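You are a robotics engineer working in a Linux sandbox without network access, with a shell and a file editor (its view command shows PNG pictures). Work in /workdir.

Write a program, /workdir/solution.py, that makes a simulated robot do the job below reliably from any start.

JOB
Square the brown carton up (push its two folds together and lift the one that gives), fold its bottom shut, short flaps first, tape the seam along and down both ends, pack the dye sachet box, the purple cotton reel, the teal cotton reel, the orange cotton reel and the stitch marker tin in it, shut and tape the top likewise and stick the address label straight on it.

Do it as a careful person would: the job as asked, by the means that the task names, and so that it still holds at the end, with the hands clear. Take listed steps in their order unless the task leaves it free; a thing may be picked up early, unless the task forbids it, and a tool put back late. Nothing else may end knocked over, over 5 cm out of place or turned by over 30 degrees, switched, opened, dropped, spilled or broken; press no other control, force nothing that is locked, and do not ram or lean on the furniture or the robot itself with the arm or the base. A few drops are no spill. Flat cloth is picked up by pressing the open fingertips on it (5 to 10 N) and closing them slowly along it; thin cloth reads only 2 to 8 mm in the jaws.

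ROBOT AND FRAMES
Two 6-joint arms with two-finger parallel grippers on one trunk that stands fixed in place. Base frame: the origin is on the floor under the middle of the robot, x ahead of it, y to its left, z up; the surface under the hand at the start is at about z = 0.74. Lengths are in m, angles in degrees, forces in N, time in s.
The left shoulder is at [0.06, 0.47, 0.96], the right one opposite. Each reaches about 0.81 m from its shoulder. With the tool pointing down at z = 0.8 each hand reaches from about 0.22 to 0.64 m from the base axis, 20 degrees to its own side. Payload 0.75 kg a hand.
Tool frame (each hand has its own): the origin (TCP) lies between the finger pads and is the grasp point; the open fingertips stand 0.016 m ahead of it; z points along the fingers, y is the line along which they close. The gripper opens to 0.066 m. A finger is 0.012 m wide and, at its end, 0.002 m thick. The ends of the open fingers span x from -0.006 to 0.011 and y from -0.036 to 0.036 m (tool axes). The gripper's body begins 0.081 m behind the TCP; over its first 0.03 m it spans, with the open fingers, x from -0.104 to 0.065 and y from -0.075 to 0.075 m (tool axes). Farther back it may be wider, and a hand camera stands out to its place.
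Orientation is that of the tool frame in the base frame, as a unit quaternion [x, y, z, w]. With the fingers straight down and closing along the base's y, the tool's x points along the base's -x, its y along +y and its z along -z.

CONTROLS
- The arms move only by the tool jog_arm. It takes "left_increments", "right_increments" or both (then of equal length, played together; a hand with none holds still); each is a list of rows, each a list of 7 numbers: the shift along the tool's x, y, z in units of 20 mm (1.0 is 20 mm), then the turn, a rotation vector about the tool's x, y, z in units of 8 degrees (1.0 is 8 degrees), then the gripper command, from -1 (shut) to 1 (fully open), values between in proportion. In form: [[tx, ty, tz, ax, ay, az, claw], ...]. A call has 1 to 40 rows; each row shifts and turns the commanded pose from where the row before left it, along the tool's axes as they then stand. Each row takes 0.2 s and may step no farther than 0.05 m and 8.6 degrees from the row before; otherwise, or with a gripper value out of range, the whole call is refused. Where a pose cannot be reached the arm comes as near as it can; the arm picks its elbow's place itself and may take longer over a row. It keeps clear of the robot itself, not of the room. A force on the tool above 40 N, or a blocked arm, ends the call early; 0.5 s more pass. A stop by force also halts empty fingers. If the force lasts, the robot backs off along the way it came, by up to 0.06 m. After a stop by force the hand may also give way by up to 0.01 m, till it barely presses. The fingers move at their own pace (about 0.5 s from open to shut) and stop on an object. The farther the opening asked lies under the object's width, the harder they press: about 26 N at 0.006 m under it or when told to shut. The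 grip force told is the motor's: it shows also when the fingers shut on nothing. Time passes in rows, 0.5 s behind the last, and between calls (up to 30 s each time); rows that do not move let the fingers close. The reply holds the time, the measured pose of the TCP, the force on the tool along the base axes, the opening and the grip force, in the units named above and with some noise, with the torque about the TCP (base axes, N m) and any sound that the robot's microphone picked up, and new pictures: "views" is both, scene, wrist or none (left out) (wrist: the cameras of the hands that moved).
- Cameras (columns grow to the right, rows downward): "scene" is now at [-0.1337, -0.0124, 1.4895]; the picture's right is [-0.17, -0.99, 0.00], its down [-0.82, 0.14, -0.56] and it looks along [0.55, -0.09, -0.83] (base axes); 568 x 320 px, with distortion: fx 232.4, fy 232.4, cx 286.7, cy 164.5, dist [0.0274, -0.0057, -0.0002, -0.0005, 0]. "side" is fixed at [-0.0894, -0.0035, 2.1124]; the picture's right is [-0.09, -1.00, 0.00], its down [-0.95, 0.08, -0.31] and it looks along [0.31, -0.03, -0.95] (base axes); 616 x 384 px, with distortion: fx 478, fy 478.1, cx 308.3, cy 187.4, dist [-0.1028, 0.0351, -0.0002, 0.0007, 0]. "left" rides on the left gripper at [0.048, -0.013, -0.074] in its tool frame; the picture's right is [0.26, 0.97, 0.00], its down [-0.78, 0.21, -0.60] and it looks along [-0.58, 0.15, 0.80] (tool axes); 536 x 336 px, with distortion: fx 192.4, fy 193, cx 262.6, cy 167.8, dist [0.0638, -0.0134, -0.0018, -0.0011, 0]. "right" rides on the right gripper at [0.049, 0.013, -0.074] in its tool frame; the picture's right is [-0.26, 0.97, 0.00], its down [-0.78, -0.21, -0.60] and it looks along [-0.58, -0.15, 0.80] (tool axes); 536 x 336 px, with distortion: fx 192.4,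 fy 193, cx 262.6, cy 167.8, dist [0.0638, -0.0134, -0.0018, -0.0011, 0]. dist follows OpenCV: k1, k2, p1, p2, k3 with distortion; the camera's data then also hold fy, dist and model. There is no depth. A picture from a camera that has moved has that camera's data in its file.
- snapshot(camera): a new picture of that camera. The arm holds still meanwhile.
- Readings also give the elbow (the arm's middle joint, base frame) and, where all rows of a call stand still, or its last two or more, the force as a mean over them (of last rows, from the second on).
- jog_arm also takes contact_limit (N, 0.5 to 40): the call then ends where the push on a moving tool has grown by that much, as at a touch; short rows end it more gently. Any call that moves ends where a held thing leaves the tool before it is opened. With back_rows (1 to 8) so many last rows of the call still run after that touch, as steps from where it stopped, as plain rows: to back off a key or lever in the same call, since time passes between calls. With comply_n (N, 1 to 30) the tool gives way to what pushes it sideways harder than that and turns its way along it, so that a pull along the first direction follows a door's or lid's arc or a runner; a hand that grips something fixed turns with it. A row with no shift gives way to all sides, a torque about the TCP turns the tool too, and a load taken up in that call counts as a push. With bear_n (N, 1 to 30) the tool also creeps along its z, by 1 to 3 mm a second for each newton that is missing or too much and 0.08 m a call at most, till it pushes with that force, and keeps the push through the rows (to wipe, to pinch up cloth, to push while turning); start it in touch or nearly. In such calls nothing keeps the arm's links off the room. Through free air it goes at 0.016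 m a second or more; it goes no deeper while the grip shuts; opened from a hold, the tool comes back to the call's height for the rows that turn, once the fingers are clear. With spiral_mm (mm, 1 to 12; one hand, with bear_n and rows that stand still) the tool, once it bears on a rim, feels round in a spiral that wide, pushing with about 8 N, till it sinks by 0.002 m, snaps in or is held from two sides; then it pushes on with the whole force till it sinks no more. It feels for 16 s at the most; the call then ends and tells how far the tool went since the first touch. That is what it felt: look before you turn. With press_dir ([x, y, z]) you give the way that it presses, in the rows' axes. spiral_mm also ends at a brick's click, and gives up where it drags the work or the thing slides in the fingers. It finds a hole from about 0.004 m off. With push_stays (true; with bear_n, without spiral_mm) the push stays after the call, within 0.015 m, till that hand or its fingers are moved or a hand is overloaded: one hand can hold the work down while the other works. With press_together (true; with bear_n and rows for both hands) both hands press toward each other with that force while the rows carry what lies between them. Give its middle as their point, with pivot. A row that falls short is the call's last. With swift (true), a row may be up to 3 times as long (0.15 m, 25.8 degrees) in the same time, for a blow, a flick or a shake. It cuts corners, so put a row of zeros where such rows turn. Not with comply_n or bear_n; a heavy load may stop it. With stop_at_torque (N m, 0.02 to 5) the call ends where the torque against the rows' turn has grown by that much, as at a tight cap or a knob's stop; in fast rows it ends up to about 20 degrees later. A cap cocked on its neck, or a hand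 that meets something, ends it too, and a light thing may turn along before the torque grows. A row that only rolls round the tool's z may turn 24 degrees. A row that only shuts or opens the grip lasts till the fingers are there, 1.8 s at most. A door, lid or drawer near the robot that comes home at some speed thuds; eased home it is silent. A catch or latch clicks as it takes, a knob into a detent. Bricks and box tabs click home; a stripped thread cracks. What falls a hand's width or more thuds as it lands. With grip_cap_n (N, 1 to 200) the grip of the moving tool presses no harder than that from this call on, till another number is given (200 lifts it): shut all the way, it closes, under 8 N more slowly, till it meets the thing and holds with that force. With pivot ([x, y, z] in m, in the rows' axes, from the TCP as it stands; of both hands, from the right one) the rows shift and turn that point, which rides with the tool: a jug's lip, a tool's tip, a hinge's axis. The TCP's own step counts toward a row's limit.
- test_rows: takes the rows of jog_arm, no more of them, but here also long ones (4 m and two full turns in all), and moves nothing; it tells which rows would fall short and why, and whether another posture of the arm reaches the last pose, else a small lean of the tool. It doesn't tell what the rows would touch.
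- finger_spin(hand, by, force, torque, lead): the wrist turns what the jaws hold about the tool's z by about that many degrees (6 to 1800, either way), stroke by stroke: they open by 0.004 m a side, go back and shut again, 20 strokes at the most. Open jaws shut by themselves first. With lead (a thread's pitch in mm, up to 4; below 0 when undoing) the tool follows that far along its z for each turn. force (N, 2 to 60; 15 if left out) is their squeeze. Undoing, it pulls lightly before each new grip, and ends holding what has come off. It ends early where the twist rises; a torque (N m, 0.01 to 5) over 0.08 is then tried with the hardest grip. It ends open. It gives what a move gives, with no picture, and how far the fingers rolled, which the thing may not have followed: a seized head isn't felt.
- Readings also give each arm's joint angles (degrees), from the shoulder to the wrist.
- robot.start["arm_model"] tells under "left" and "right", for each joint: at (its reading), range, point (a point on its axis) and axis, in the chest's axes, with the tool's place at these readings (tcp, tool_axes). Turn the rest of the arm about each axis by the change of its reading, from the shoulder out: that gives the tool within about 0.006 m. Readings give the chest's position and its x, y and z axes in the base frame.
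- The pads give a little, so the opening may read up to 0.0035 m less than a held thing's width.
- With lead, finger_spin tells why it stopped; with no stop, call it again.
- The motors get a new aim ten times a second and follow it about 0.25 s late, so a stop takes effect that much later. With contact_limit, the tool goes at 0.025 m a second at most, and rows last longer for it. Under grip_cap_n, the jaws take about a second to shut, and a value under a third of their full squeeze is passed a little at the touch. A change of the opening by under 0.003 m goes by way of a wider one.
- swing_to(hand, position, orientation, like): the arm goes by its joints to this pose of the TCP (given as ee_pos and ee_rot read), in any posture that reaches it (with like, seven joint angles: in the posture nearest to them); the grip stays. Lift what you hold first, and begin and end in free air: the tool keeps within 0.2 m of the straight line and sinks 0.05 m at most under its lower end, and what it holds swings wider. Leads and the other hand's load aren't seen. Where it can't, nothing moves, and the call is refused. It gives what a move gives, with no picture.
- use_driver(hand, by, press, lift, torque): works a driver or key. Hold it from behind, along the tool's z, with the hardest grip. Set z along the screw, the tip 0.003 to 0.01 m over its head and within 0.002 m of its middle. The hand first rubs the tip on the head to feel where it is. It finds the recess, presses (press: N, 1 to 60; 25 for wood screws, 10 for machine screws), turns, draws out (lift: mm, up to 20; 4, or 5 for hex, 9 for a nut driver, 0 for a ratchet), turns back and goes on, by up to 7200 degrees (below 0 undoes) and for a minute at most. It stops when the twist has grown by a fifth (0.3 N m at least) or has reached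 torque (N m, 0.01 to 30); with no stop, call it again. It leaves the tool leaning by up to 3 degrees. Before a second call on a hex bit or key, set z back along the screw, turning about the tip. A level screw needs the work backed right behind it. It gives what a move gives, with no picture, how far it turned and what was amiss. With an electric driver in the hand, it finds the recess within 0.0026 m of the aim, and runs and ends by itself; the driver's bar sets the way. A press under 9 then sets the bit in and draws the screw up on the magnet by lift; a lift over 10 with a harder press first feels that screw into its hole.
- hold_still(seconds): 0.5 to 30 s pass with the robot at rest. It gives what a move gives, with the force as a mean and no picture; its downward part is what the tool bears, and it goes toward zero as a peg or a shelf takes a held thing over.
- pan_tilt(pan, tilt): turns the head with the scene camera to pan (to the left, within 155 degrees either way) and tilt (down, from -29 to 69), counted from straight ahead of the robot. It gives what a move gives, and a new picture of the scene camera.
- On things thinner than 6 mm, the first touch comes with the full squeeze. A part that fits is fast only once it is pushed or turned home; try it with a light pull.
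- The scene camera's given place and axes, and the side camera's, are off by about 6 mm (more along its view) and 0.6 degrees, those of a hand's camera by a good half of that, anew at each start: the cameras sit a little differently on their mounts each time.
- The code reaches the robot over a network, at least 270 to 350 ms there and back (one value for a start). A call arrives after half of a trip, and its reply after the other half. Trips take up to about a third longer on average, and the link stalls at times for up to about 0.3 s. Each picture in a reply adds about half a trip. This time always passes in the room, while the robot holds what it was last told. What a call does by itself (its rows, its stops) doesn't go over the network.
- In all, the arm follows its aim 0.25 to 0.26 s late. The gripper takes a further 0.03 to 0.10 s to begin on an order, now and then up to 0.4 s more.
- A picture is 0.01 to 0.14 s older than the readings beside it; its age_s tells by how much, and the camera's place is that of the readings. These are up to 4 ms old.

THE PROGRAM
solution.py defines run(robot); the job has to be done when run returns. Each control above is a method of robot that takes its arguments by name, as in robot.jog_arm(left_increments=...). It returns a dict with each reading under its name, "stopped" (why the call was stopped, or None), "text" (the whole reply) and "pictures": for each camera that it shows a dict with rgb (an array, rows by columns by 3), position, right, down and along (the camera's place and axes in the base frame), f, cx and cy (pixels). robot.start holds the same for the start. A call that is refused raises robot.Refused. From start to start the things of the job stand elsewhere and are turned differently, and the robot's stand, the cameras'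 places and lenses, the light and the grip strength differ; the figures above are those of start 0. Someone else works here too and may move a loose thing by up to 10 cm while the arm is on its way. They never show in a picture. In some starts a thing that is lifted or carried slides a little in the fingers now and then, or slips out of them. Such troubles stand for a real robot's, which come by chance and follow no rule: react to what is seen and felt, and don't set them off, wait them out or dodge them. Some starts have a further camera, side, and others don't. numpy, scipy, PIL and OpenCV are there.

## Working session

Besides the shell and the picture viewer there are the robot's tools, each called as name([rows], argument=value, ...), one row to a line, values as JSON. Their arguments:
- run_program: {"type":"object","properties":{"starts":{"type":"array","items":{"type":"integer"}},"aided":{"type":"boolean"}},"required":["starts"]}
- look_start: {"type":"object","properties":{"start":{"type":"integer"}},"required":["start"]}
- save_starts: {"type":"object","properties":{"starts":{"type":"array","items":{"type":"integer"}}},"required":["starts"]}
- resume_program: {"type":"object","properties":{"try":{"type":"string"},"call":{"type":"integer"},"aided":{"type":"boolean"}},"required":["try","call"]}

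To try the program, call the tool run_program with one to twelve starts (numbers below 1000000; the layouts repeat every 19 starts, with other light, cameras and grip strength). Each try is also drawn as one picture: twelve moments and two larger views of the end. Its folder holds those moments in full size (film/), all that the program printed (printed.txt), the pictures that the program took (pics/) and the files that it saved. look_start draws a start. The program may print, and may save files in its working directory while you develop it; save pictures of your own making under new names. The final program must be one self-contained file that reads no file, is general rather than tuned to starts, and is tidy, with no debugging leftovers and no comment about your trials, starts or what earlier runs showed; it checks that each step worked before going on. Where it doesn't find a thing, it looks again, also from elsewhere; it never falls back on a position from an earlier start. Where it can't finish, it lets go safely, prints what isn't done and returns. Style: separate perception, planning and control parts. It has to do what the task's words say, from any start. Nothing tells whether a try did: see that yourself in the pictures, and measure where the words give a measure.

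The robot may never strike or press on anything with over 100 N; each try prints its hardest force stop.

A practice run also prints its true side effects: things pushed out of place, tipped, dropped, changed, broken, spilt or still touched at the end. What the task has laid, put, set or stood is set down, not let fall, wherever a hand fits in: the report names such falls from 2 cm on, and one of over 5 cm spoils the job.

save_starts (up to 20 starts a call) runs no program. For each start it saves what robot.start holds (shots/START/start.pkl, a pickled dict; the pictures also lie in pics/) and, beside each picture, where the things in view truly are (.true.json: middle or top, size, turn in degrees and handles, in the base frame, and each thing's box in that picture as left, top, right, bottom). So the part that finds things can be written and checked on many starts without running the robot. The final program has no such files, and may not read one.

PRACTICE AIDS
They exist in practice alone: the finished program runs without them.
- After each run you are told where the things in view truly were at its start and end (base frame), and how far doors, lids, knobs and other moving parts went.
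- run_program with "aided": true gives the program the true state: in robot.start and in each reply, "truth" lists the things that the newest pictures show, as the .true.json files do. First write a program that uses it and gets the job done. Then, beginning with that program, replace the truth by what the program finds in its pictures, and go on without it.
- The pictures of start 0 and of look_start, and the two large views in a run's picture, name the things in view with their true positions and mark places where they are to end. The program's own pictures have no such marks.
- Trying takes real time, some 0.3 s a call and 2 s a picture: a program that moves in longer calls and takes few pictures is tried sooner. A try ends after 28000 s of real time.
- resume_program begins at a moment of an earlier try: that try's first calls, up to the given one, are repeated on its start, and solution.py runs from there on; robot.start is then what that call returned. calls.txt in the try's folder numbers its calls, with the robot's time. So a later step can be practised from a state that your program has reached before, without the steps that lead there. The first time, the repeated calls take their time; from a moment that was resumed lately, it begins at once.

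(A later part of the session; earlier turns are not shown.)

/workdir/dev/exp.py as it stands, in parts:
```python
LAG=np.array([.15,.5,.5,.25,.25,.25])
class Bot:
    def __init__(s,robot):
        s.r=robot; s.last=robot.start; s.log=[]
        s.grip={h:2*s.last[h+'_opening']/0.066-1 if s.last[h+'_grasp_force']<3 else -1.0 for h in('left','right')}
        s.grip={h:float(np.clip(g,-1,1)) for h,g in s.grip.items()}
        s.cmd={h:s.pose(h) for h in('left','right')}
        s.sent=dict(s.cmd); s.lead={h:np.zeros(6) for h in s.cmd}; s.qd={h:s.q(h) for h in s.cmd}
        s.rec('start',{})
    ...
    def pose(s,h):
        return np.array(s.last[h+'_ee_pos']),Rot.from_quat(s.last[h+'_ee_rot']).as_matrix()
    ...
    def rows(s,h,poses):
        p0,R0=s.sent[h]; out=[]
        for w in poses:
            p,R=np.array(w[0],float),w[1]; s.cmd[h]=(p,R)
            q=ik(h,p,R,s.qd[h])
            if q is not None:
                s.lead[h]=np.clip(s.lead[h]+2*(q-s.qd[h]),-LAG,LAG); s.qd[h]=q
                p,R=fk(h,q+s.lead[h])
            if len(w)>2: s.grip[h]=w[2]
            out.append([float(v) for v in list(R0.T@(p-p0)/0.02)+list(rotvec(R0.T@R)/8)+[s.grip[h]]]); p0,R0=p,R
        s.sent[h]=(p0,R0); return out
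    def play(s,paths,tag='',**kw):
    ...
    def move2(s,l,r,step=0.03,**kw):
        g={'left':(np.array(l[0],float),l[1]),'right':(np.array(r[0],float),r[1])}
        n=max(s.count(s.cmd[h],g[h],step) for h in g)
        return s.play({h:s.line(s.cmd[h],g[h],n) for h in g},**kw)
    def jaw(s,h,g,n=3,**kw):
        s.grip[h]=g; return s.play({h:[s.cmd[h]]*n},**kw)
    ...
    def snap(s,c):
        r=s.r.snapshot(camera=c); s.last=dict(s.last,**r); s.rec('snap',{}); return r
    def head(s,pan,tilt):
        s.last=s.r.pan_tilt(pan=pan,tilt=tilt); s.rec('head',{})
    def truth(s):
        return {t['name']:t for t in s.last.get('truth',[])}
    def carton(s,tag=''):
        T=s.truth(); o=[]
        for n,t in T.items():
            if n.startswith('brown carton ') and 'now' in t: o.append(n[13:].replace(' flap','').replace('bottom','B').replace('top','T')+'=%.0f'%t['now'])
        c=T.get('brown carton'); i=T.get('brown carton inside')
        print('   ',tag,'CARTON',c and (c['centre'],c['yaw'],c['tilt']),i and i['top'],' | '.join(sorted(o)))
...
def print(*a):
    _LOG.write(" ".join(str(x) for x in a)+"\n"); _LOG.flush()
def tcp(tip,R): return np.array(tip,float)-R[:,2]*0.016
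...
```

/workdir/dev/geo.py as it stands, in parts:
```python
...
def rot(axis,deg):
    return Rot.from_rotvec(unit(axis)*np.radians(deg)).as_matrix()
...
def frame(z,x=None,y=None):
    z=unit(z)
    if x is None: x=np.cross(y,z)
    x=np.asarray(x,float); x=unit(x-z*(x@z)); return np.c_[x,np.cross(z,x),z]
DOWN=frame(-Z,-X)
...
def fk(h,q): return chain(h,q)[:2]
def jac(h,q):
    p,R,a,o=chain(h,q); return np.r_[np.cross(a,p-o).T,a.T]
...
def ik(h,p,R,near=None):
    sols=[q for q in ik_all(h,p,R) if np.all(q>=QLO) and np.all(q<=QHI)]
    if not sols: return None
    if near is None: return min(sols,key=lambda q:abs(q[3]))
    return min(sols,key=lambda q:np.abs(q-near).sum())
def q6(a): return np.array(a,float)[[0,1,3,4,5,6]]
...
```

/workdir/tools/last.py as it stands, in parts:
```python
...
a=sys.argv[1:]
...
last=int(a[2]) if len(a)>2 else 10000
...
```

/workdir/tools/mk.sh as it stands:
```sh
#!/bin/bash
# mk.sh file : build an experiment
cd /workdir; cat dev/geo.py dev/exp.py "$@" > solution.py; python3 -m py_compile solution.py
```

```bash
cd /workdir; python3 tools/last.py
```

```text
/workdir/runs/006_start10
2  t=5.2 l at [ 0.3923 -0.0533  0.9128] e [ 0.3 -0.8 -1.3] r [ 0.3 -0.1  0.1] F [-9.0, 11.3, -1.2] o 0.0659 g 0.1
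2  t=5.2 r at [ 0.3908 -0.482   0.9134] e [-1.2  3.5 -1.6] r [ 0.9  0.2 -0.1] F [-8.7, 2.3, -1.2] o 0.0659 g 0.0
3  t=7.1 l at [ 0.3921 -0.0501  0.776 ] e [0.1 2.4 1.9] r [ 0.2  0.1 -0.3] F [-0.5, -1.9, 2.4] o 0.0659 g 0.1
3  t=7.1 r at [ 0.3909 -0.4814  0.7756] e [-1.1  4.1  0.6] r [ 1.   0.2 -0.1] F [0.8, -1.4, 4.8] o 0.0659 g 0.1
4  t=8.7 l at [ 0.3922 -0.0504  0.7632] e [0.2 2.1 7.1] r [ 0.3  0.3 -0.6] F [-13.5, 21.0, 17.2] o 0.0659 g 0.1
4  t=8.7 r at [ 0.3897 -0.4809  0.7573] e [-2.3  4.6  0.3] r [1.1 0.4 0.3] F [-3.6, -0.5, 9.7] o 0.0654 g 0.0
5  t=10.7 l at [ 0.4008 -0.0632  0.7637] e [8.8 6.3 7.6] r [ 0.1 -0.2 -0.5] F [-11.8, 20.9, 13.9] o 0.0659 g 0.1
5  t=10.7 r at [ 0.3905 -0.4789  0.7577] e [ -1.5 -10.4   0.7] r [ 0.7  0.5 -2.8] F [-0.6, -10.0, 6.8] o 0.0645 g 0.1
6  t=12.1 l at [ 0.4052 -0.0698  0.7638] e [13.2  5.7  7.7] r [-0.3 -0.4  0.6] F [-8.1, 15.5, 11.5] o 0.0659 g 0.1
6  t=12.1 r at [ 0.3933 -0.4659  0.7575] e [ 1.3 -3.4  0.5] r [ 0.4 -0.5 -0.6] F [2.6, -5.9, -1.2] o 0.0659 g 0.1
7  t=13.5 l at [ 0.4079 -0.0712  0.7638] e [15.9 10.3  7.7] r [ 0.3 -0.5 -0.1] F [-11.7, 25.7, 16.3] o 0.0659 g 0.0
7  t=13.5 r at [ 0.3941 -0.4666  0.7573] e [  2.1 -10.1   0.3] r [ 0.3 -0.6 -0.8] F [5.3, -9.7, 0.4] o 0.0659 g 0.1
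     CARTON ([0.395, -0.197, 0.743], -90.0, 0) [0.35, -0.197, 0.82] back wall=178 | left B=0 | left T=0 | left wall=2 | right B=-0 | right T=-0 | right wall=2
10  t=16.3 l at [ 0.4079 -0.0713  0.7638] e [15.9 10.2  7.7] r [ 0.4 -0.5 -0.2] F [-11.2, 24.4, 16.1] o 0.0659 g 0.0
10  t=16.3 r at [ 0.3933 -0.4663  0.7701] e [  1.3 -10.6  -2.6] r [ 0.2 -0.6 -1. ] F [8.3, -9.0, -8.3] o 0.0659 g 0.0
    6 CARTON ([0.395, -0.197, 0.747], -90.0, 2) [0.35, -0.194, 0.824] back wall=178 | left B=0 | left T=0 | left wall=2 | right B=-0 | right T=-0 | right wall=2
11  t=18.3 l at [ 0.4079 -0.0713  0.7638] e [15.9 10.2  7.7] r [ 0.4 -0.5 -0.2] F [-10.2, 24.3, 16.0] o 0.0659 g 0.1
11  t=18.3 r at [ 0.3914 -0.4649  0.7924] e [ -0.6 -13.5  -3.5] r [ 0.1 -0.3 -1.4] F [4.1, -9.4, -6.3] o 0.0659 g 0.1
    15 CARTON ([0.394, -0.197, 0.754], -91.0, 6) [0.35, -0.189, 0.831] back wall=178 | front T=0 | left B=0 | left T=0 | left wall=2 | right B=-0 | right T=-0 | right wall=2
12  t=20.3 l at [ 0.4079 -0.0713  0.7637] e [15.9 10.2  7.6] r [ 0.4 -0.5 -0.2] F [-9.5, 21.9, 15.2] o 0.0659 g 0.1
12  t=20.3 r at [ 0.3955 -0.4584  0.8299] e [  3.5 -22.   -2.1] r [-0.4 -0.8 -0.9] F [-1.9, -12.2, -4.8] o 0.0659 g 0.0
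    30 CARTON ([0.395, -0.196, 0.765], -90.0, 11) [0.351, -0.18, 0.84] back wall=178 | front T=0 | left B=0 | left T=0 | left wall=2 | right B=-0 | right T=-0 | right wall=2
13  t=22.3 l at [ 0.408  -0.0711  0.7636] e [16.  10.4  7.5] r [ 0.4 -0.4  0. ] F [-9.5, 21.9, 15.8] o 0.0659 g 0.2
13  t=22.3 r at [ 0.3974 -0.4496  0.8634] e [  5.4 -37.1   0.3] r [-1.5 -1.7 -1. ] F [-1.9, -21.0, -0.6] o 0.0659 g 0.0
    45 CARTON ([0.396, -0.193, 0.775], -90.0, 17) [0.351, -0.171, 0.848] back wall=178 | front T=0 | left B=0 | left T=0 | left wall=2 | right B=-0 | right T=-0 | right wall=2
14  t=24.3 l at [ 0.4082 -0.0711  0.7636] e [16.2 10.4  7.5] r [ 0.3 -0.   0.6] F [7.9, -8.3, 4.1] o 0.0659 g 0.0
14  t=24.3 r at [ 0.405  -0.4428  0.8867] e [ 13.  -61.3  -0.2] r [-2.6 -3.5 -0.8] F [1.7, -1.9, 4.0] o 0.0659 g 0.0
  STOP stopped in row 5 (right hand): the arm was blocked (hand on something outside); the commanded pose is now the measured one
    60 CARTON ([0.398, -0.192, 0.781], -89.0, 20) [0.355, -0.166, 0.854] back wall=178 | front T=0 | left B=0 | left T=0 | left wall=2 | right B=-0 | right T=-0 | right wall=2
17  t=28.4 r at [ 0.401  -0.5435  0.8813] e [-4.  -0.7 -5.4] r [ 0.3  0.8 -0.1] F [-8.2, 4.7, 0.1] o 0.0659 g 0.0
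    released CARTON ([0.399, -0.2, 0.742], -88.0, 0) [0.354, -0.202, 0.819] front B=0 | front T=-0 | left B=0 | left T=0 | left wall=2 | right wall=2
18  t=33.4 r at [ 0.4016 -0.5442  0.8815] e [-3.4 -1.4 -5.2] r [ 0.3  0.8 -0.1] F [-5.1, 3.2, 0.2]
    later CARTON ([0.399, -0.2, 0.742], -88.0, 0) [0.354, -0.202, 0.819] front B=0 | front T=-0 | left B=0 | left T=0 | left wall=2 | right wall=2
```

View /workdir/view/a.png

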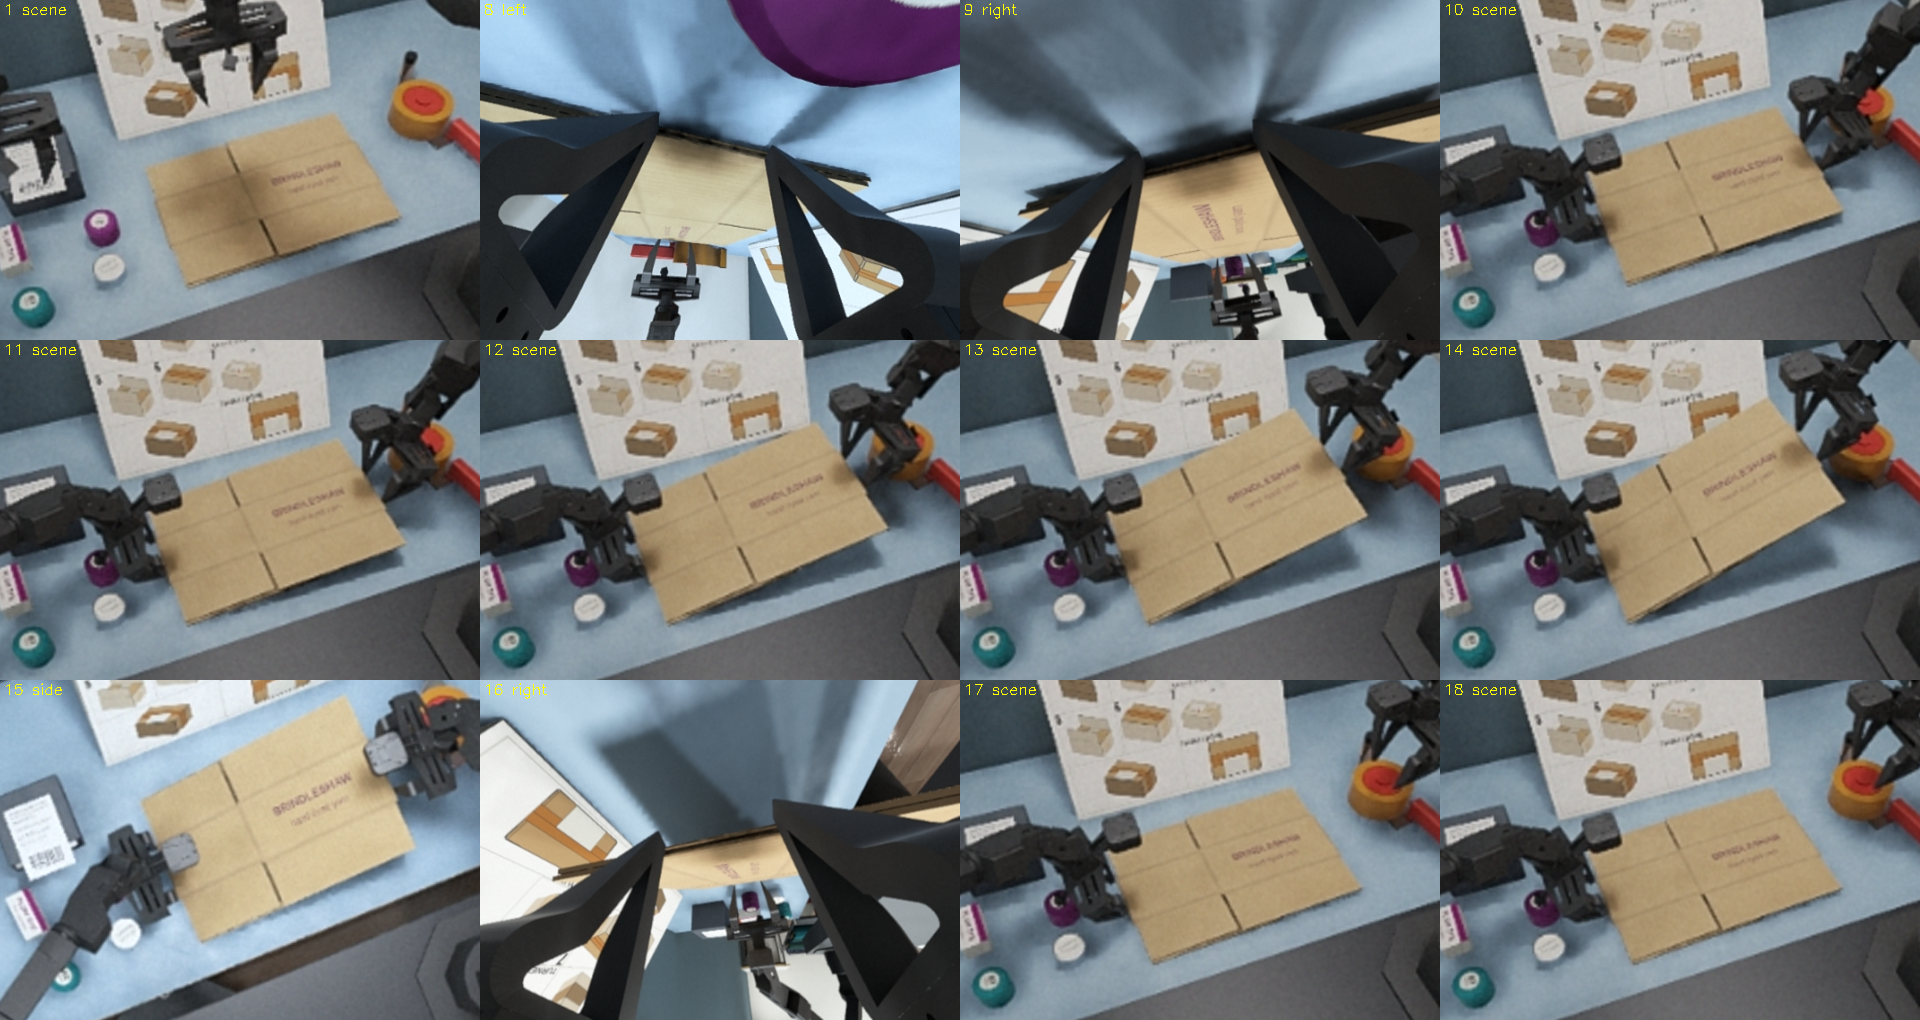

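```bash
cd /workdir
cat > dev/e2.py <<'E'
def go(b):
    b.head(-10,55)
    x=0.442; yl=0.065; yr=-0.305
    def RL(t): return rot(X,-t)@frame(-Z,Y)
    def RR(t): return rot(X,t)@frame(-Z,-Y)
    for tl,tr,zl,zr,g in ((0,0,.744,.744,1),(0,-12,.744,.744,1),(0,0,.744,.744,-1)):
        L=lambda y,z,t=tl:(tcp([x,y,z],RL(t)),RL(t))
        R=lambda y,z,t=tr:(tcp([x,y,z],RR(t)),RR(t))
        b.grip={'left':g,'right':g}
        b.move2(L(yl+0.025,0.8),R(yr-0.025,0.8))
        b.move2(L(yl+0.025,zl),R(yr-0.025,zr),step=0.01)
        b.move2(L(yl+0.005,zl),R(yr-0.005,zr),step=0.005)
        for d in (-0.01,-0.02,-0.03,-0.04):
            b.move2(L(yl+d,zl),R(yr-d,zr),step=0.004,views='wrist' if d==-0.02 else 'scene'); b.carton(d)
            T=b.truth(); w=T.get('brown carton left wall',T.get('brown carton right wall'))
            if w and w['now']>5: b.snap('side'); return
            if b.last['stopped']: break
        b.move2(L(yl+0.025,zl),R(yr-0.025,zr),step=0.01)
E
tools/mk.sh dev/e2.py
```

```text
(no output)
```

run_program(starts=[15], aided=true)

```text
start 15: the program ran to its end; ended at 47 s after 25 calls; force stops 0; side effects: none; picture: runs/007_start15/film.png
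truly, at the start (base frame, m): brown carton middle [0.442, -0.045, 0.742], turned -90.0 degrees; dye sachet box middle [0.449, 0.183, 0.755], turned 10.0 degrees; brown carton inside top [0.397, -0.045, 0.818], turned -90.0 degrees; purple cotton reel middle [0.362, 0.306, 0.761], turned -159.0 degrees; teal cotton reel middle [0.337, 0.23, 0.761], turned -80.0 degrees; orange cotton reel middle [0.479, 0.308, 0.761], turned -128.0 degrees; stitch marker tin middle [0.38, 0.399, 0.753], turned 77.0 degrees; address label middle [0.562, 0.23, 0.815], turned -90.0 degrees; brown carton left bottom flap middle [0.357, -0.01, 0.748], turned to 0.0 degrees (shut 90.0, open 0.0); brown carton front bottom flap middle [0.353, -0.045, 0.742], turned to 0.0 degrees (shut 90.0, open 0.0); brown carton left wall middle [0.442, -0.01, 0.748], turned to 2.0 degrees (shut 90.0, open 0.0); brown carton back bottom flap middle [0.353, -0.195, 0.751], turned to 0.0 degrees (shut 90.0, open 0.0); brown carton left top flap middle [0.527, -0.01, 0.748], turned to 0.0 degrees (shut 90.0, open 0.0); brown carton back wall middle [0.442, -0.195, 0.751], turned to 178.0 degrees (shut 90.0, open 0.0); brown carton front top flap middle [0.531, -0.045, 0.742], turned to 0.0 degrees (shut 90.0, open 0.0); brown carton back top flap middle [0.531, -0.195, 0.751], turned to 0.0 degrees (shut 90.0, open 0.0)
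truly, at the end (base frame, m): brown carton middle [0.464, -0.039, 0.742], turned -94.0 degrees; dye sachet box middle [0.449, 0.183, 0.755], turned 10.0 degrees; brown carton inside top [0.419, -0.036, 0.818], turned -94.0 degrees; purple cotton reel middle [0.362, 0.306, 0.761], turned -159.0 degrees; teal cotton reel middle [0.337, 0.23, 0.761], turned -80.0 degrees; orange cotton reel middle [0.479, 0.308, 0.761], turned -128.0 degrees; stitch marker tin middle [0.38, 0.399, 0.753], turned 77.0 degrees; address label middle [0.562, 0.23, 0.815], turned -90.0 degrees; brown carton left wall middle [0.466, -0.004, 0.748], turned to 2.0 degrees (shut 90.0, open 0.0); brown carton left bottom flap middle [0.381, 0.002, 0.748], turned to 0.0 degrees (shut 90.0, open 0.0); brown carton right bottom flap middle [0.367, -0.218, 0.744], turned to 0.1 degrees (shut 90.0, open 0.0); brown carton right top flap middle [0.537, -0.229, 0.744], turned to -0.0 degrees (shut 90.0, open 0.0); brown carton back wall middle [0.454, -0.189, 0.751], turned to 178.0 degrees (shut 90.0, open 0.0); red tape gun middle [0.471, -0.456, 0.769], turned 10.0 degrees; brown carton front bottom flap middle [0.375, -0.033, 0.742], turned to 0.2 degrees (shut 90.0, open 0.0); brown carton left top flap middle [0.551, -0.009, 0.748], turned to 0.0 degrees (shut 90.0, open 0.0)
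truly, parts that move: brown carton left bottom flap turns from 90 (shut) to 0 (open) degrees: 0 at the start, 0 to 0 on the way, 0 at the end; brown carton front bottom flap turns from 90 (shut) to 0 (open) degrees: 0 at the start, 0 to 0.2 on the way, 0.2 at the end; brown carton left wall turns from 90 (shut) to 0 (open) degrees: 2 at the start, 2 to 2 on the way, 2 at the end; brown carton back bottom flap turns from 90 (shut) to 0 (open) degrees: 0 at the start, 0 to 0 on the way, 0 at the end; brown carton left top flap turns from 90 (shut) to 0 (open) degrees: 0 at the start, 0 to 0 on the way, 0 at the end; brown carton back wall turns from 90 (shut) to 0 (open) degrees: 178 at the start, 178 to 178 on the way, 178 at the end; brown carton front top flap turns from 90 (shut) to 0 (open) degrees: 0 at the start, 0 to 0 on the way, 0 at the end; brown carton back top flap turns from 90 (shut) to 0 (open) degrees: 0 at the start, 0 to 0 on the way, 0 at the end
```

```bash
cd /workdir; python3 tools/last.py
```

```text
/workdir/runs/007_start15
2  t=5.2 l at [0.4421 0.0896 0.8142] e [ 0.1 -0.4 -1.8] r [ 0.7 -0.1 -0.2] F [-8.7, 8.8, 0.2]
2  t=5.2 r at [ 0.4399 -0.3288  0.8151] e [-2.1  1.2 -0.9] r [ 0.6  0.3 -0.3] F [0.9, -0.1, 3.0]
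3  t=7.2 l at [0.4406 0.0913 0.7561] e [-1.4  1.3 -3.9] r [ 0.7 -0.1 -0.6] F [0.6, 0.0, 3.9]
3  t=7.2 r at [ 0.4403 -0.3279  0.7578] e [-1.7  2.1 -2.2] r [ 0.6  0.5 -0.3] F [0.5, -0.7, 3.4]
4  t=9.0 l at [0.4435 0.0714 0.758 ] e [ 1.5  1.4 -2. ] r [ 0.6 -0.3 -0.1] F [-9.6, 10.3, 2.9]
4  t=9.0 r at [ 0.4419 -0.3069  0.7596] e [-0.1  3.1 -0.4] r [ 0.6  0.2 -0.7] F [-8.1, -3.3, 2.7]
5  t=10.7 l at [0.4494 0.0689 0.7565] e [ 7.4 13.9 -3.5] r [ 1.6  0.  -0.2] F [-13.7, 19.4, 6.8]
5  t=10.7 r at [ 0.4468 -0.3056  0.7599] e [  4.8 -10.6  -0.1] r [ 0.4  0.4 -3.3] F [-6.8, -10.2, 4.1]
    -0.01 CARTON ([0.444, -0.042, 0.742], -89.0, 0) [0.4, -0.042, 0.818] back B=0 | back T=0 | back wall=178 | front B=0 | front T=0 | left B=0 | left T=0 | left wall=2
6  t=12.3 l at [0.4554 0.0667 0.7565] e [13.4 21.7 -3.5] r [ 2.3  0.1 -0.3] F [-17.1, 24.0, 9.2]
6  t=12.3 r at [ 0.4504 -0.3069  0.7598] e [  8.4 -21.9  -0.2] r [-0.1  0.6 -3.9] F [-9.1, -14.8, 6.7]
    -0.02 CARTON ([0.45, -0.043, 0.742], -90.0, 0) [0.405, -0.044, 0.818] back B=0 | back wall=178 | front T=0 | left B=0 | left T=0 | left wall=2 | right B=-0 | right wall=2
7  t=14.0 l at [0.4623 0.0661 0.7561] e [20.3 31.1 -3.9] r [ 2.8  0.2 -0.6] F [-17.7, 28.5, 9.6]
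7  t=14.0 r at [ 0.454  -0.3075  0.7596] e [ 12.  -32.5  -0.4] r [-0.6  0.6 -4.5] F [-9.3, -19.6, 6.2]
    -0.03 CARTON ([0.455, -0.044, 0.742], -90.0, 0) [0.411, -0.044, 0.818] back B=0 | back wall=178 | front T=0 | left B=0 | left T=0 | left wall=2 | right B=-0 | right wall=2
8  t=15.6 l at [0.4708 0.0655 0.756 ] e [28.8 40.5 -4. ] r [ 3.5  0.4 -0.4] F [-17.9, 33.8, 12.9]
8  t=15.6 r at [ 0.4578 -0.3082  0.7598] e [ 15.8 -43.2  -0.2] r [-1.1  0.6 -5.1] F [-8.4, -23.4, 8.3]
    -0.04 CARTON ([0.463, -0.045, 0.742], -91.0, 0) [0.418, -0.045, 0.818] back wall=178 | front T=0 | left B=0 | left T=0 | left wall=2 | right B=-0 | right wall=2
9  t=18.1 l at [0.4389 0.0887 0.7559] e [-3.1 -1.3 -4.1] r [ 0.8  0.  -1.5] F [9.3, -12.3, -2.2]
9  t=18.1 r at [ 0.4398 -0.3206  0.7572] e [-2.2  9.4 -2.8] r [1.1 0.4 1. ] F [7.5, 6.7, -2.0]
10  t=19.4 l at [0.4424 0.0929 0.8063] e [ 0.4  2.9 -9.7] r [ 1.1  0.3 -0.1] F [1.6, -2.0, -4.9]
10  t=19.4 r at [ 0.4406 -0.3247  0.8101] e [-1.4  2.  -5.6] r [ 0.6  0.7 -0.2] F [-0.3, 0.3, -7.4]
11  t=21.4 l at [0.4429 0.0945 0.7559] e [ 0.9  4.5 -4.1] r [ 1.   0.  -0.2] F [-2.8, 1.5, 7.8]
11  t=21.4 r at [ 0.4402 -0.3246  0.7587] e [-1.8  2.1 -1. ] r [ 0.8  0.2 -0. ] F [0.3, -1.2, 3.2]
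12  t=23.2 l at [0.4453 0.0734 0.7577] e [ 3.3  3.4 -2.3] r [ 0.6 -0.2 -0.3] F [-9.5, 10.3, 3.0]
12  t=23.2 r at [ 0.4418 -0.3039  0.7598] e [-0.2  2.8  0.1] r [ 0.7 -0.1 -0.4] F [-7.9, -4.8, 3.1]
13  t=24.8 l at [0.4495 0.069  0.757 ] e [ 7.5 14.  -3. ] r [ 1.6  0.3 -0.5] F [-14.3, 19.8, 6.2]
13  t=24.8 r at [ 0.4476 -0.3035  0.7598] e [  5.6 -11.8   0.1] r [ 0.1 -0.1 -3.2] F [-7.5, -10.9, 3.1]
    -0.01 CARTON ([0.451, -0.042, 0.742], -90.0, 0) [0.407, -0.041, 0.818] back T=0 | back wall=178 | front B=0 | left B=0 | left T=0 | left wall=2 | right B=0 | right wall=2
14  t=26.4 l at [0.4545 0.0663 0.7569] e [12.5 21.3 -3.1] r [ 2.2  0.4 -0.8] F [-16.0, 24.8, 9.2]
14  t=26.4 r at [ 0.4517 -0.305   0.7598] e [  9.7 -23.3   0.1] r [-0.4 -0.1 -4.6] F [-7.5, -15.6, 5.7]
    -0.02 CARTON ([0.456, -0.044, 0.742], -91.0, 0) [0.411, -0.044, 0.818] back T=0 | back wall=178 | front B=0 | left B=0 | left T=0 | left wall=2 | right B=0 | right wall=2
15  t=28.2 l at [0.4613 0.0646 0.7569] e [19.3 29.6 -3.1] r [ 2.8  0.4 -0.8] F [-16.8, 28.5, 10.7]
15  t=28.2 r at [ 0.455  -0.3066  0.7598] e [ 13.  -34.9   0.1] r [-1.   0.1 -5.2] F [-9.0, -21.1, 6.4]
    -0.03 CARTON ([0.462, -0.046, 0.742], -91.0, 0) [0.417, -0.045, 0.818] back T=0 | back wall=178 | front B=0 | left B=0 | left T=0 | left wall=2 | right B=0 | right wall=2
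16  t=29.8 l at [0.4697 0.0637 0.7565] e [27.7 38.7 -3.5] r [ 3.4  0.3 -0.7] F [-17.7, 32.8, 13.6]
16  t=29.8 r at [ 0.4595 -0.3073  0.7597] e [ 17.5 -45.6   0. ] r [-1.7  0.2 -5.8] F [-8.7, -24.3, 8.3]
    -0.04 CARTON ([0.469, -0.047, 0.742], -92.0, 0) [0.424, -0.046, 0.818] back T=0 | back wall=178 | left B=0 | left T=0 | left wall=2 | right B=0 | right wall=2
17  t=32.2 l at [0.44   0.0876 0.7561] e [-2.  -2.4 -3.9] r [ 0.7  0.1 -1.3] F [9.8, -12.2, -2.5]
17  t=32.2 r at [ 0.4403 -0.3218  0.7561] e [-1.7  4.9 -3.6] r [0.5 0.6 0.7] F [8.8, 4.9, -5.3]
18  t=34.0 l at [0.4439 0.095  0.8082] e [ 1.9  5.  -7.8] r [ 1.   0.3 -0.2] F [2.8, -1.6, -5.7] o 0.0 g 20.9
18  t=34.0 r at [ 0.4398 -0.3278  0.8116] e [-2.2  2.2 -4.4] r [ 0.7  0.9 -0. ] F [10.1, 2.4, -4.7] o 0.0 g 20.5
19  t=36.0 l at [0.4445 0.095  0.7574] e [ 2.5  5.  -2.6] r [ 0.8  0.  -0.3] F [0.8, -1.8, 3.4] o 0.0 g 20.3
19  t=36.0 r at [ 0.4414 -0.3278  0.7593] e [-0.6  2.2 -0.7] r [ 0.9  0.2 -0.1] F [1.6, 0.4, 3.1] o 0.0 g 20.1
20  t=37.8 l at [0.4448 0.0733 0.7585] e [ 2.8  3.3 -1.5] r [ 0.6 -0.2 -0.1] F [-9.8, 10.4, 2.6] o 0.0 g 20.2
20  t=37.8 r at [ 0.4422 -0.3056  0.7603] e [0.2 4.4 0.3] r [1.1 0.4 0. ] F [-7.1, -4.0, 2.6] o 0.0 g 19.6
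21  t=39.5 l at [0.4543 0.0696 0.7581] e [12.3 14.6 -1.9] r [1.3 0.2 1. ] F [-13.2, 18.2, 6.1] o 0.0 g 21.3
21  t=39.5 r at [ 0.4459 -0.3041  0.7607] e [ 3.9 -9.1  0.7] r [ 0.4  0.2 -1.6] F [-9.5, -9.6, 5.4] o 0.0 g 20.5
    -0.01 CARTON ([0.461, -0.041, 0.742], -93.0, 0) [0.416, -0.038, 0.818] back B=0 | back wall=178 | front B=0 | left B=0 | left T=0 | left wall=2 | right B=0 | right wall=2
22  t=41.1 l at [0.4626 0.0694 0.7577] e [20.6 24.4 -2.3] r [1.9 0.  1.8] F [-13.4, 22.7, 7.4] o 0.0 g 20.6
22  t=41.1 r at [ 0.4492 -0.3039  0.7604] e [  7.2 -18.9   0.4] r [ 0.1  0.4 -2.4] F [-10.9, -14.7, 7.5] o 0.0 g 20.1
    -0.02 CARTON ([0.468, -0.041, 0.742], -94.0, 0) [0.423, -0.038, 0.818] back wall=178 | front B=0 | left B=0 | left T=0 | left wall=2 | right B=0 | right T=-0 | right wall=2
23  t=42.8 l at [0.4702 0.0688 0.7578] e [28.2 33.8 -2.2] r [2.4 0.  2.7] F [-14.6, 26.2, 9.7] o 0.0 g 20.0
23  t=42.8 r at [ 0.4517 -0.3037  0.7606] e [  9.7 -28.7   0.6] r [-0.4  0.6 -3.4] F [-11.2, -19.0, 8.3] o 0.0 g 20.6
    -0.03 CARTON ([0.474, -0.041, 0.742], -94.0, 0) [0.429, -0.038, 0.818] back wall=178 | front B=0 | left B=0 | left T=0 | left wall=2 | right B=0 | right T=-0 | right wall=2
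24  t=44.4 l at [0.4797 0.0687 0.758 ] e [37.7 43.7 -2. ] r [ 2.9 -0.2  3.8] F [-14.3, 28.5, 10.0] o 0.0 g 20.1
24  t=44.4 r at [ 0.4553 -0.3035  0.7602] e [ 13.3 -38.5   0.2] r [-0.9  0.9 -4.3] F [-12.5, -22.4, 10.9] o 0.0 g 20.2
    -0.04 CARTON ([0.482, -0.042, 0.742], -95.0, 0) [0.437, -0.038, 0.818] back wall=178 | front B=0 | left B=0 | left T=0 | left wall=2 | right B=0 | right T=-0 | right wall=2
25  t=46.8 l at [0.4426 0.0885 0.7555] e [ 0.6 -1.5 -4.5] r [ 0.5  0.  -0.6] F [11.0, -11.6, -2.9] o 0.0 g 20.2
25  t=46.8 r at [ 0.4408 -0.3229  0.7566] e [-1.2  7.1 -3.4] r [1.1 0.4 0.2] F [8.8, 5.1, -4.3] o 0.0 g 20.6
```

View /workdir/view/a.png

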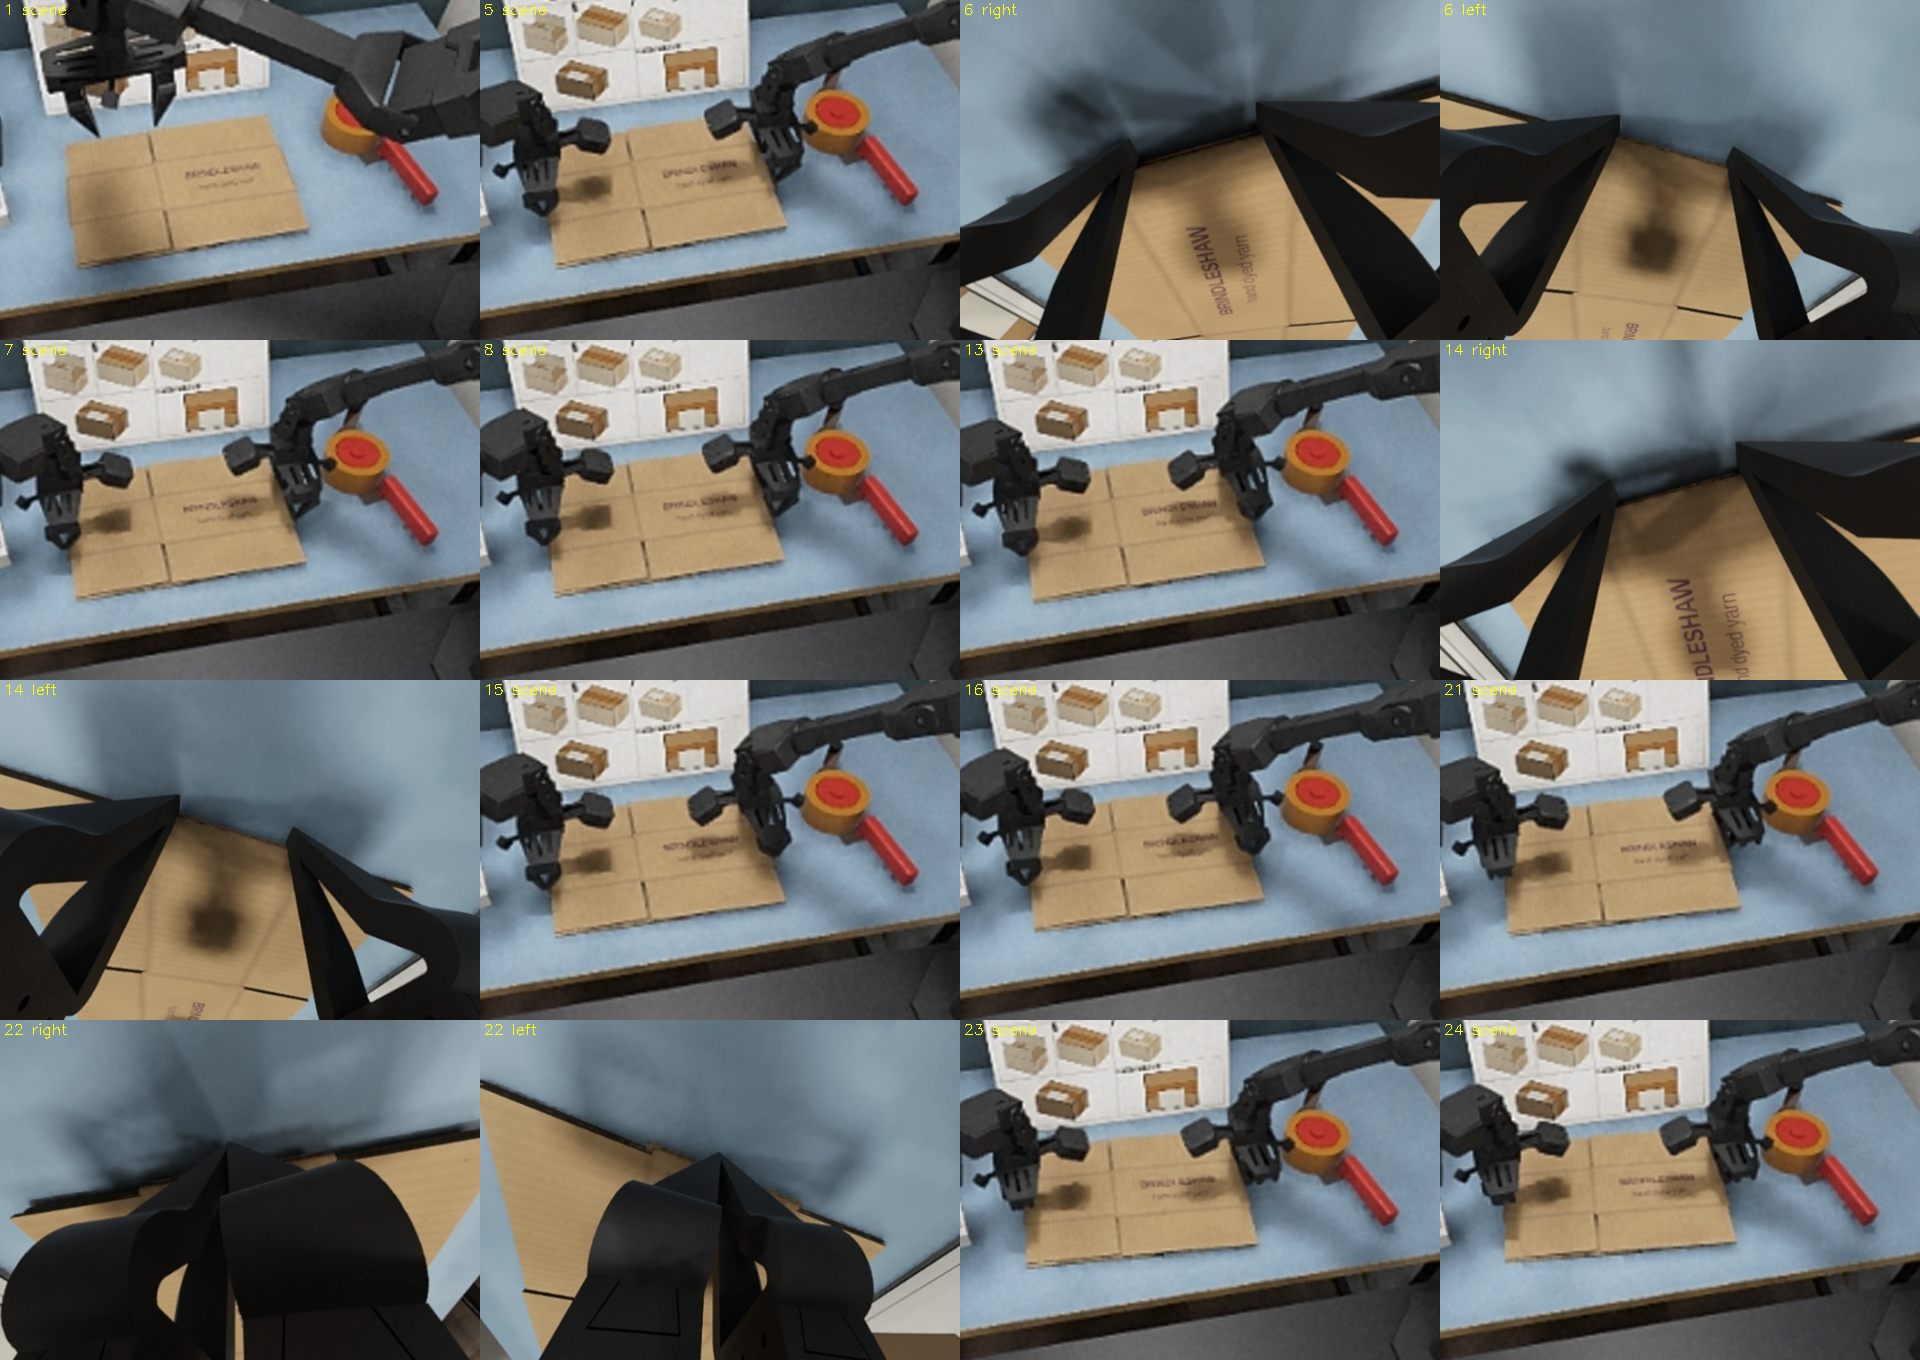

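```bash
cd /workdir; cat > tools/an3.py <<'E'
exec(open('/workdir/dev/geo.py').read())
import matplotlib
E
python3 -c "import matplotlib" 2>&1 | tail -1
cat > tools/an3.py <<'E'
exec(open('/workdir/dev/geo.py').read())
for run,idx in (('007_start15',[4,5,6,7,8,20,22,24]),('006_start10',[4,7,11,12,13])):
  L=pickle.load(open(f'/workdir/runs/{run}/log.pkl','rb'))
  for h in('left','right'):
    for i in idx:
        e=L[i]; r=e['r']; q=q6(r[h+'_joint angles'])
        qc=ik(h,*e['cmd'][h],q)
        tau=jac(h,q).T@np.r_[r[h+'_wrist_force'],r[h+'_wrist_torque']]
        print(h[0],i,np.round(qc-q,1),np.round(tau,2))
E
python3 tools/an3.py
```

```text
ModuleNotFoundError: No module named 'matplotlib'
l 4 [ 0.  -0.6  0.6  0.7 -0.4 -0.2] [-0.13  0.97  3.49  0.04  2.54  0.  ]
l 5 [ 1.1 -0.3 -0.1  1.3 -0.9  0.8] [-1.84  0.74  5.25 -0.68  4.49 -0.22]
l 6 [ 2.  -0.4 -0.1  1.7 -1.3  1.8] [-2.3   0.67  6.21 -0.8   5.78 -0.3 ]
l 7 [ 2.9 -0.3 -0.3  1.9 -1.7  3.1] [-3.66  1.33  7.02 -1.36  6.72 -0.65]
l 8 [ 4.  -0.5  0.   2.3 -2.3  4. ] [-5.88  0.25  6.77 -2.08  7.62 -0.76]
l 20 [ 0.2 -0.5  0.5  0.6 -0.4  0.1] [-0.04  1.21  3.67 -0.09  2.62 -0.07]
l 22 [ 2.8 -0.7  0.9  1.3 -1.6  0.6] [-3.75  0.82  5.44 -1.2   4.99 -0.02]
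l 24 [ 4.9 -0.8  1.   2.2 -2.2  0.7] [-6.16  0.17  5.32 -2.02  5.98 -0.05]
r 4 [-0.1 -0.3  0.3 -1.1  0.1  0.1] [ 0.11  0.41  2.91 -0.07  1.52 -0.05]
r 5 [ 1.8 -0.2  0.3 -0.7 -0.3 -1. ] [-3.13  0.05  3.15 -0.73  1.75  0.3 ]
r 6 [ 3.2 -0.2  0.3 -0.1 -0.5 -0.6] [-4.55 -0.27  4.22 -1.27  2.58  0.24]
r 7 [ 4.4 -0.1  0.   0.5 -0.6 -0.2] [-6.38  0.26  5.06 -1.99  2.92  0.17]
r 8 [ 5.7 -0.1 -0.   1.  -1.   0. ] [-8.15 -0.55  4.82 -2.57  3.08  0.21]
r 20 [-0.1 -0.3  0.5 -1.5 -0.2  1. ] [-0.28  0.27  2.61 -0.24  1.35 -0.08]
r 22 [ 2.8 -0.1  0.2 -0.2 -0.5  0.5] [-4.01 -0.19  4.84 -1.2   3.    0.09]
r 24 [ 5.1  0.  -0.   0.6 -1.1  0.4] [-6.91 -0.79  5.91 -2.19  3.95  0.14]
l 4 [ 0.2  0.7  0.2  0.4 -1.5  0.2] [ 0.62 -4.94  2.96 -0.09  4.41 -0.18]
l 7 [ 1.7  0.4  0.6  0.4 -1.5  1.3] [-2.18 -4.66  2.72 -0.48  4.27 -0.15]
l 11 [ 1.7  0.3  0.8  0.5 -1.6  1.3] [-2.47 -4.85  2.24 -0.49  3.93 -0.17]
l 12 [ 1.7  0.3  0.8  0.5 -1.7  1.3] [-1.96 -4.75  1.88 -0.4   3.66 -0.22]
l 13 [ 1.7  0.3  0.8  0.6 -1.7  1. ] [-2.12 -5.15  1.66 -0.33  3.56 -0.09]
r 4 [-0.1 -0.1 -0.2 -1.1 -0.7  1.2] [-0.1  -2.34  0.29 -0.04  1.13 -0.08]
r 7 [ 1.8 -0.2  0.3 -0.6  0.1  1.6] [-2.87 -1.21 -2.86 -0.78 -1.55 -0.24]
r 11 [ 2.4 -0.6 -0.2 -0.4  0.6  1.7] [-3.21  0.82 -1.7  -0.98 -2.2  -0.01]
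r 12 [ 3.5 -0.7  0.6  0.6  0.1  2.5] [-3.95  1.38  0.71 -2.06 -1.05 -0.18]
r 13 [5.5 0.  0.4 1.8 0.3 3.6] [-6.62  0.2  -0.1  -3.46 -1.04 -0.39]
```

```bash
cd /workdir; python3 - <<'E'
s=open('dev/exp.py').read()
s=s.replace("p,R=fk(h,q+s.lead[h])","""F=np.zeros(6); f=w[3] if len(w)>3 else s.force[h]; F[:len(f)]=f
                p,R=fk(h,q+s.lead[h]+SOFT*(jac(h,q).T@F))""")
s=s.replace("if len(w)>2: s.grip","if len(w)>2 and w[2] is not None: s.grip")
s=s.replace("s.sent=dict(s.cmd);","s.sent=dict(s.cmd); s.force={h:np.zeros(3) for h in s.cmd};")
s=s.replace("    def jaw(","""    def push(s,n=4,**kw):
        F={h:np.array(kw.pop(h),float) for h in('left','right') if h in kw}
        paths={h:[(*s.cmd[h],None,s.force[h]+(F[h]-s.force[h])*t) for t in np.arange(1,n+1)/n] for h in F}
        s.force.update(F); return s.play(paths,**kw)
    def jaw(""")
s="SOFT=np.array([.74,.2,.2,.7,.3,4.])\n"+s
open('dev/exp.py','w').write(s)
E
cat > dev/e2.py <<'E'
def go(b):
    b.head(-10,55)
    x=0.442; yl=0.065; yr=-0.305
    RL=rot(X,-40)@DOWN; RR=rot(X,35)@DOWN
    L=lambda y,z:(tcp([x,y,z],RL),RL)
    R=lambda y,z:(tcp([x,y,z],RR),RR)
    b.grip={'left':-1,'right':-1}
    b.move2(L(yl+0.015,0.8),R(yr-0.015,0.8))
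    b.move2(L(yl+0.015,0.742),R(yr-0.015,0.742),step=0.01)
    b.push(left=[0,0,-4],right=[0,0,-4])
    zr0=b.pose('right')[0][2]+RR[2,2]*0.016; print('zr0',zr0)
    b.push(left=[0,0,-2],right=[0,0,0])
    for dz in (0.002,0.004,0.006,0.008):
        zr=zr0+dz
        b.move2(L(yl+0.015,.742),R(yr-0.015,zr),step=0.004)
        b.move2(L(yl,.742),R(yr,zr),step=0.004)
        for f in (15,27):
            b.push(left=[0,-f,-2],right=[0,f,0],views='wrist' if f==15 else 'scene'); b.carton(f)
            T=b.truth(); w=T.get('brown carton left wall',T.get('brown carton right wall'))
            if w and w['now']>4: b.snap('side'); return
            if b.last['stopped']: break
        b.push(left=[0,0,-2],right=[0,0,0])
E
tools/mk.sh dev/e2.py
```

```text
(no output)
```

run_program(starts=[15], aided=true)

```text
start 15: the program ran to its end; ended at 46 s after 25 calls; force stops 1, the hardest at 40 N; side effects: dye box is still touched; picture: runs/008_start15/film.png
truly, at the start (base frame, m): brown carton middle [0.442, -0.045, 0.742], turned -90.0 degrees; dye sachet box middle [0.449, 0.183, 0.755], turned 10.0 degrees; brown carton inside top [0.397, -0.045, 0.818], turned -90.0 degrees; purple cotton reel middle [0.362, 0.306, 0.761], turned -159.0 degrees; teal cotton reel middle [0.337, 0.23, 0.761], turned -80.0 degrees; orange cotton reel middle [0.479, 0.308, 0.761], turned -128.0 degrees; stitch marker tin middle [0.38, 0.399, 0.753], turned 77.0 degrees; address label middle [0.562, 0.23, 0.815], turned -90.0 degrees; brown carton left bottom flap middle [0.357, -0.01, 0.748], turned to 0.0 degrees (shut 90.0, open 0.0); brown carton front bottom flap middle [0.353, -0.045, 0.742], turned to 0.0 degrees (shut 90.0, open 0.0); brown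 carton left wall middle [0.442, -0.01, 0.748], turned to 2.0 degrees (shut 90.0, open 0.0); brown carton back bottom flap middle [0.353, -0.195, 0.751], turned to 0.0 degrees (shut 90.0, open 0.0); brown carton left top flap middle [0.527, -0.01, 0.748], turned to 0.0 degrees (shut 90.0, open 0.0); brown carton back wall middle [0.442, -0.195, 0.751], turned to 178.0 degrees (shut 90.0, open 0.0); brown carton front top flap middle [0.531, -0.045, 0.742], turned to 0.0 degrees (shut 90.0, open 0.0); brown carton back top flap middle [0.531, -0.195, 0.751], turned to 0.0 degrees (shut 90.0, open 0.0)
truly, at the end (base frame, m): brown carton middle [0.442, -0.045, 0.742], turned -90.0 degrees; dye sachet box middle [0.444, 0.157, 0.755], turned 6.0 degrees; brown carton inside top [0.397, -0.045, 0.818], turned -90.0 degrees; purple cotton reel middle [0.362, 0.306, 0.761], turned -159.0 degrees; teal cotton reel middle [0.337, 0.23, 0.761], turned -80.0 degrees; orange cotton reel middle [0.479, 0.308, 0.761], turned -128.0 degrees; stitch marker tin middle [0.38, 0.399, 0.753], turned 77.0 degrees; address label middle [0.562, 0.23, 0.815], turned -90.0 degrees; brown carton left wall middle [0.442, -0.01, 0.748], turned to 2.0 degrees (shut 90.0, open 0.0); brown carton right wall middle [0.442, -0.23, 0.744], turned to 2.0 degrees (shut 90.0, open 0.0); brown carton left bottom flap middle [0.357, -0.01, 0.748], turned to 0.0 degrees (shut 90.0, open 0.0); brown carton left top flap middle [0.527, -0.01, 0.748], turned to 0.0 degrees (shut 90.0, open 0.0); brown carton back wall middle [0.442, -0.195, 0.751], turned to 178.0 degrees (shut 90.0, open 0.0); brown carton right bottom flap middle [0.357, -0.23, 0.744], turned to -0.0 degrees (shut 90.0, open 0.0);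 brown carton front bottom flap middle [0.353, -0.045, 0.742], turned to 0.0 degrees (shut 90.0, open 0.0); brown carton front top flap middle [0.531, -0.045, 0.742], turned to 0.0 degrees (shut 90.0, open 0.0)
truly, parts that move: brown carton left bottom flap turns from 90 (shut) to 0 (open) degrees: 0 at the start, 0 to 0 on the way, 0 at the end; brown carton front bottom flap turns from 90 (shut) to 0 (open) degrees: 0 at the start, 0 to 0 on the way, 0 at the end; brown carton left wall turns from 90 (shut) to 0 (open) degrees: 2 at the start, 2 to 2 on the way, 2 at the end; brown carton back bottom flap turns from 90 (shut) to 0 (open) degrees: 0 at the start, 0 to 0 on the way, 0 at the end; brown carton left top flap turns from 90 (shut) to 0 (open) degrees: 0 at the start, 0 to 0 on the way, 0 at the end; brown carton back wall turns from 90 (shut) to 0 (open) degrees: 178 at the start, 178 to 178 on the way, 178 at the end; brown carton front top flap turns from 90 (shut) to 0 (open) degrees: 0 at the start, 0 to 0 on the way, 0 at the end; brown carton back top flap turns from 90 (shut) to 0 (open) degrees: 0 at the start, 0 to 0 on the way, 0 at the end
```

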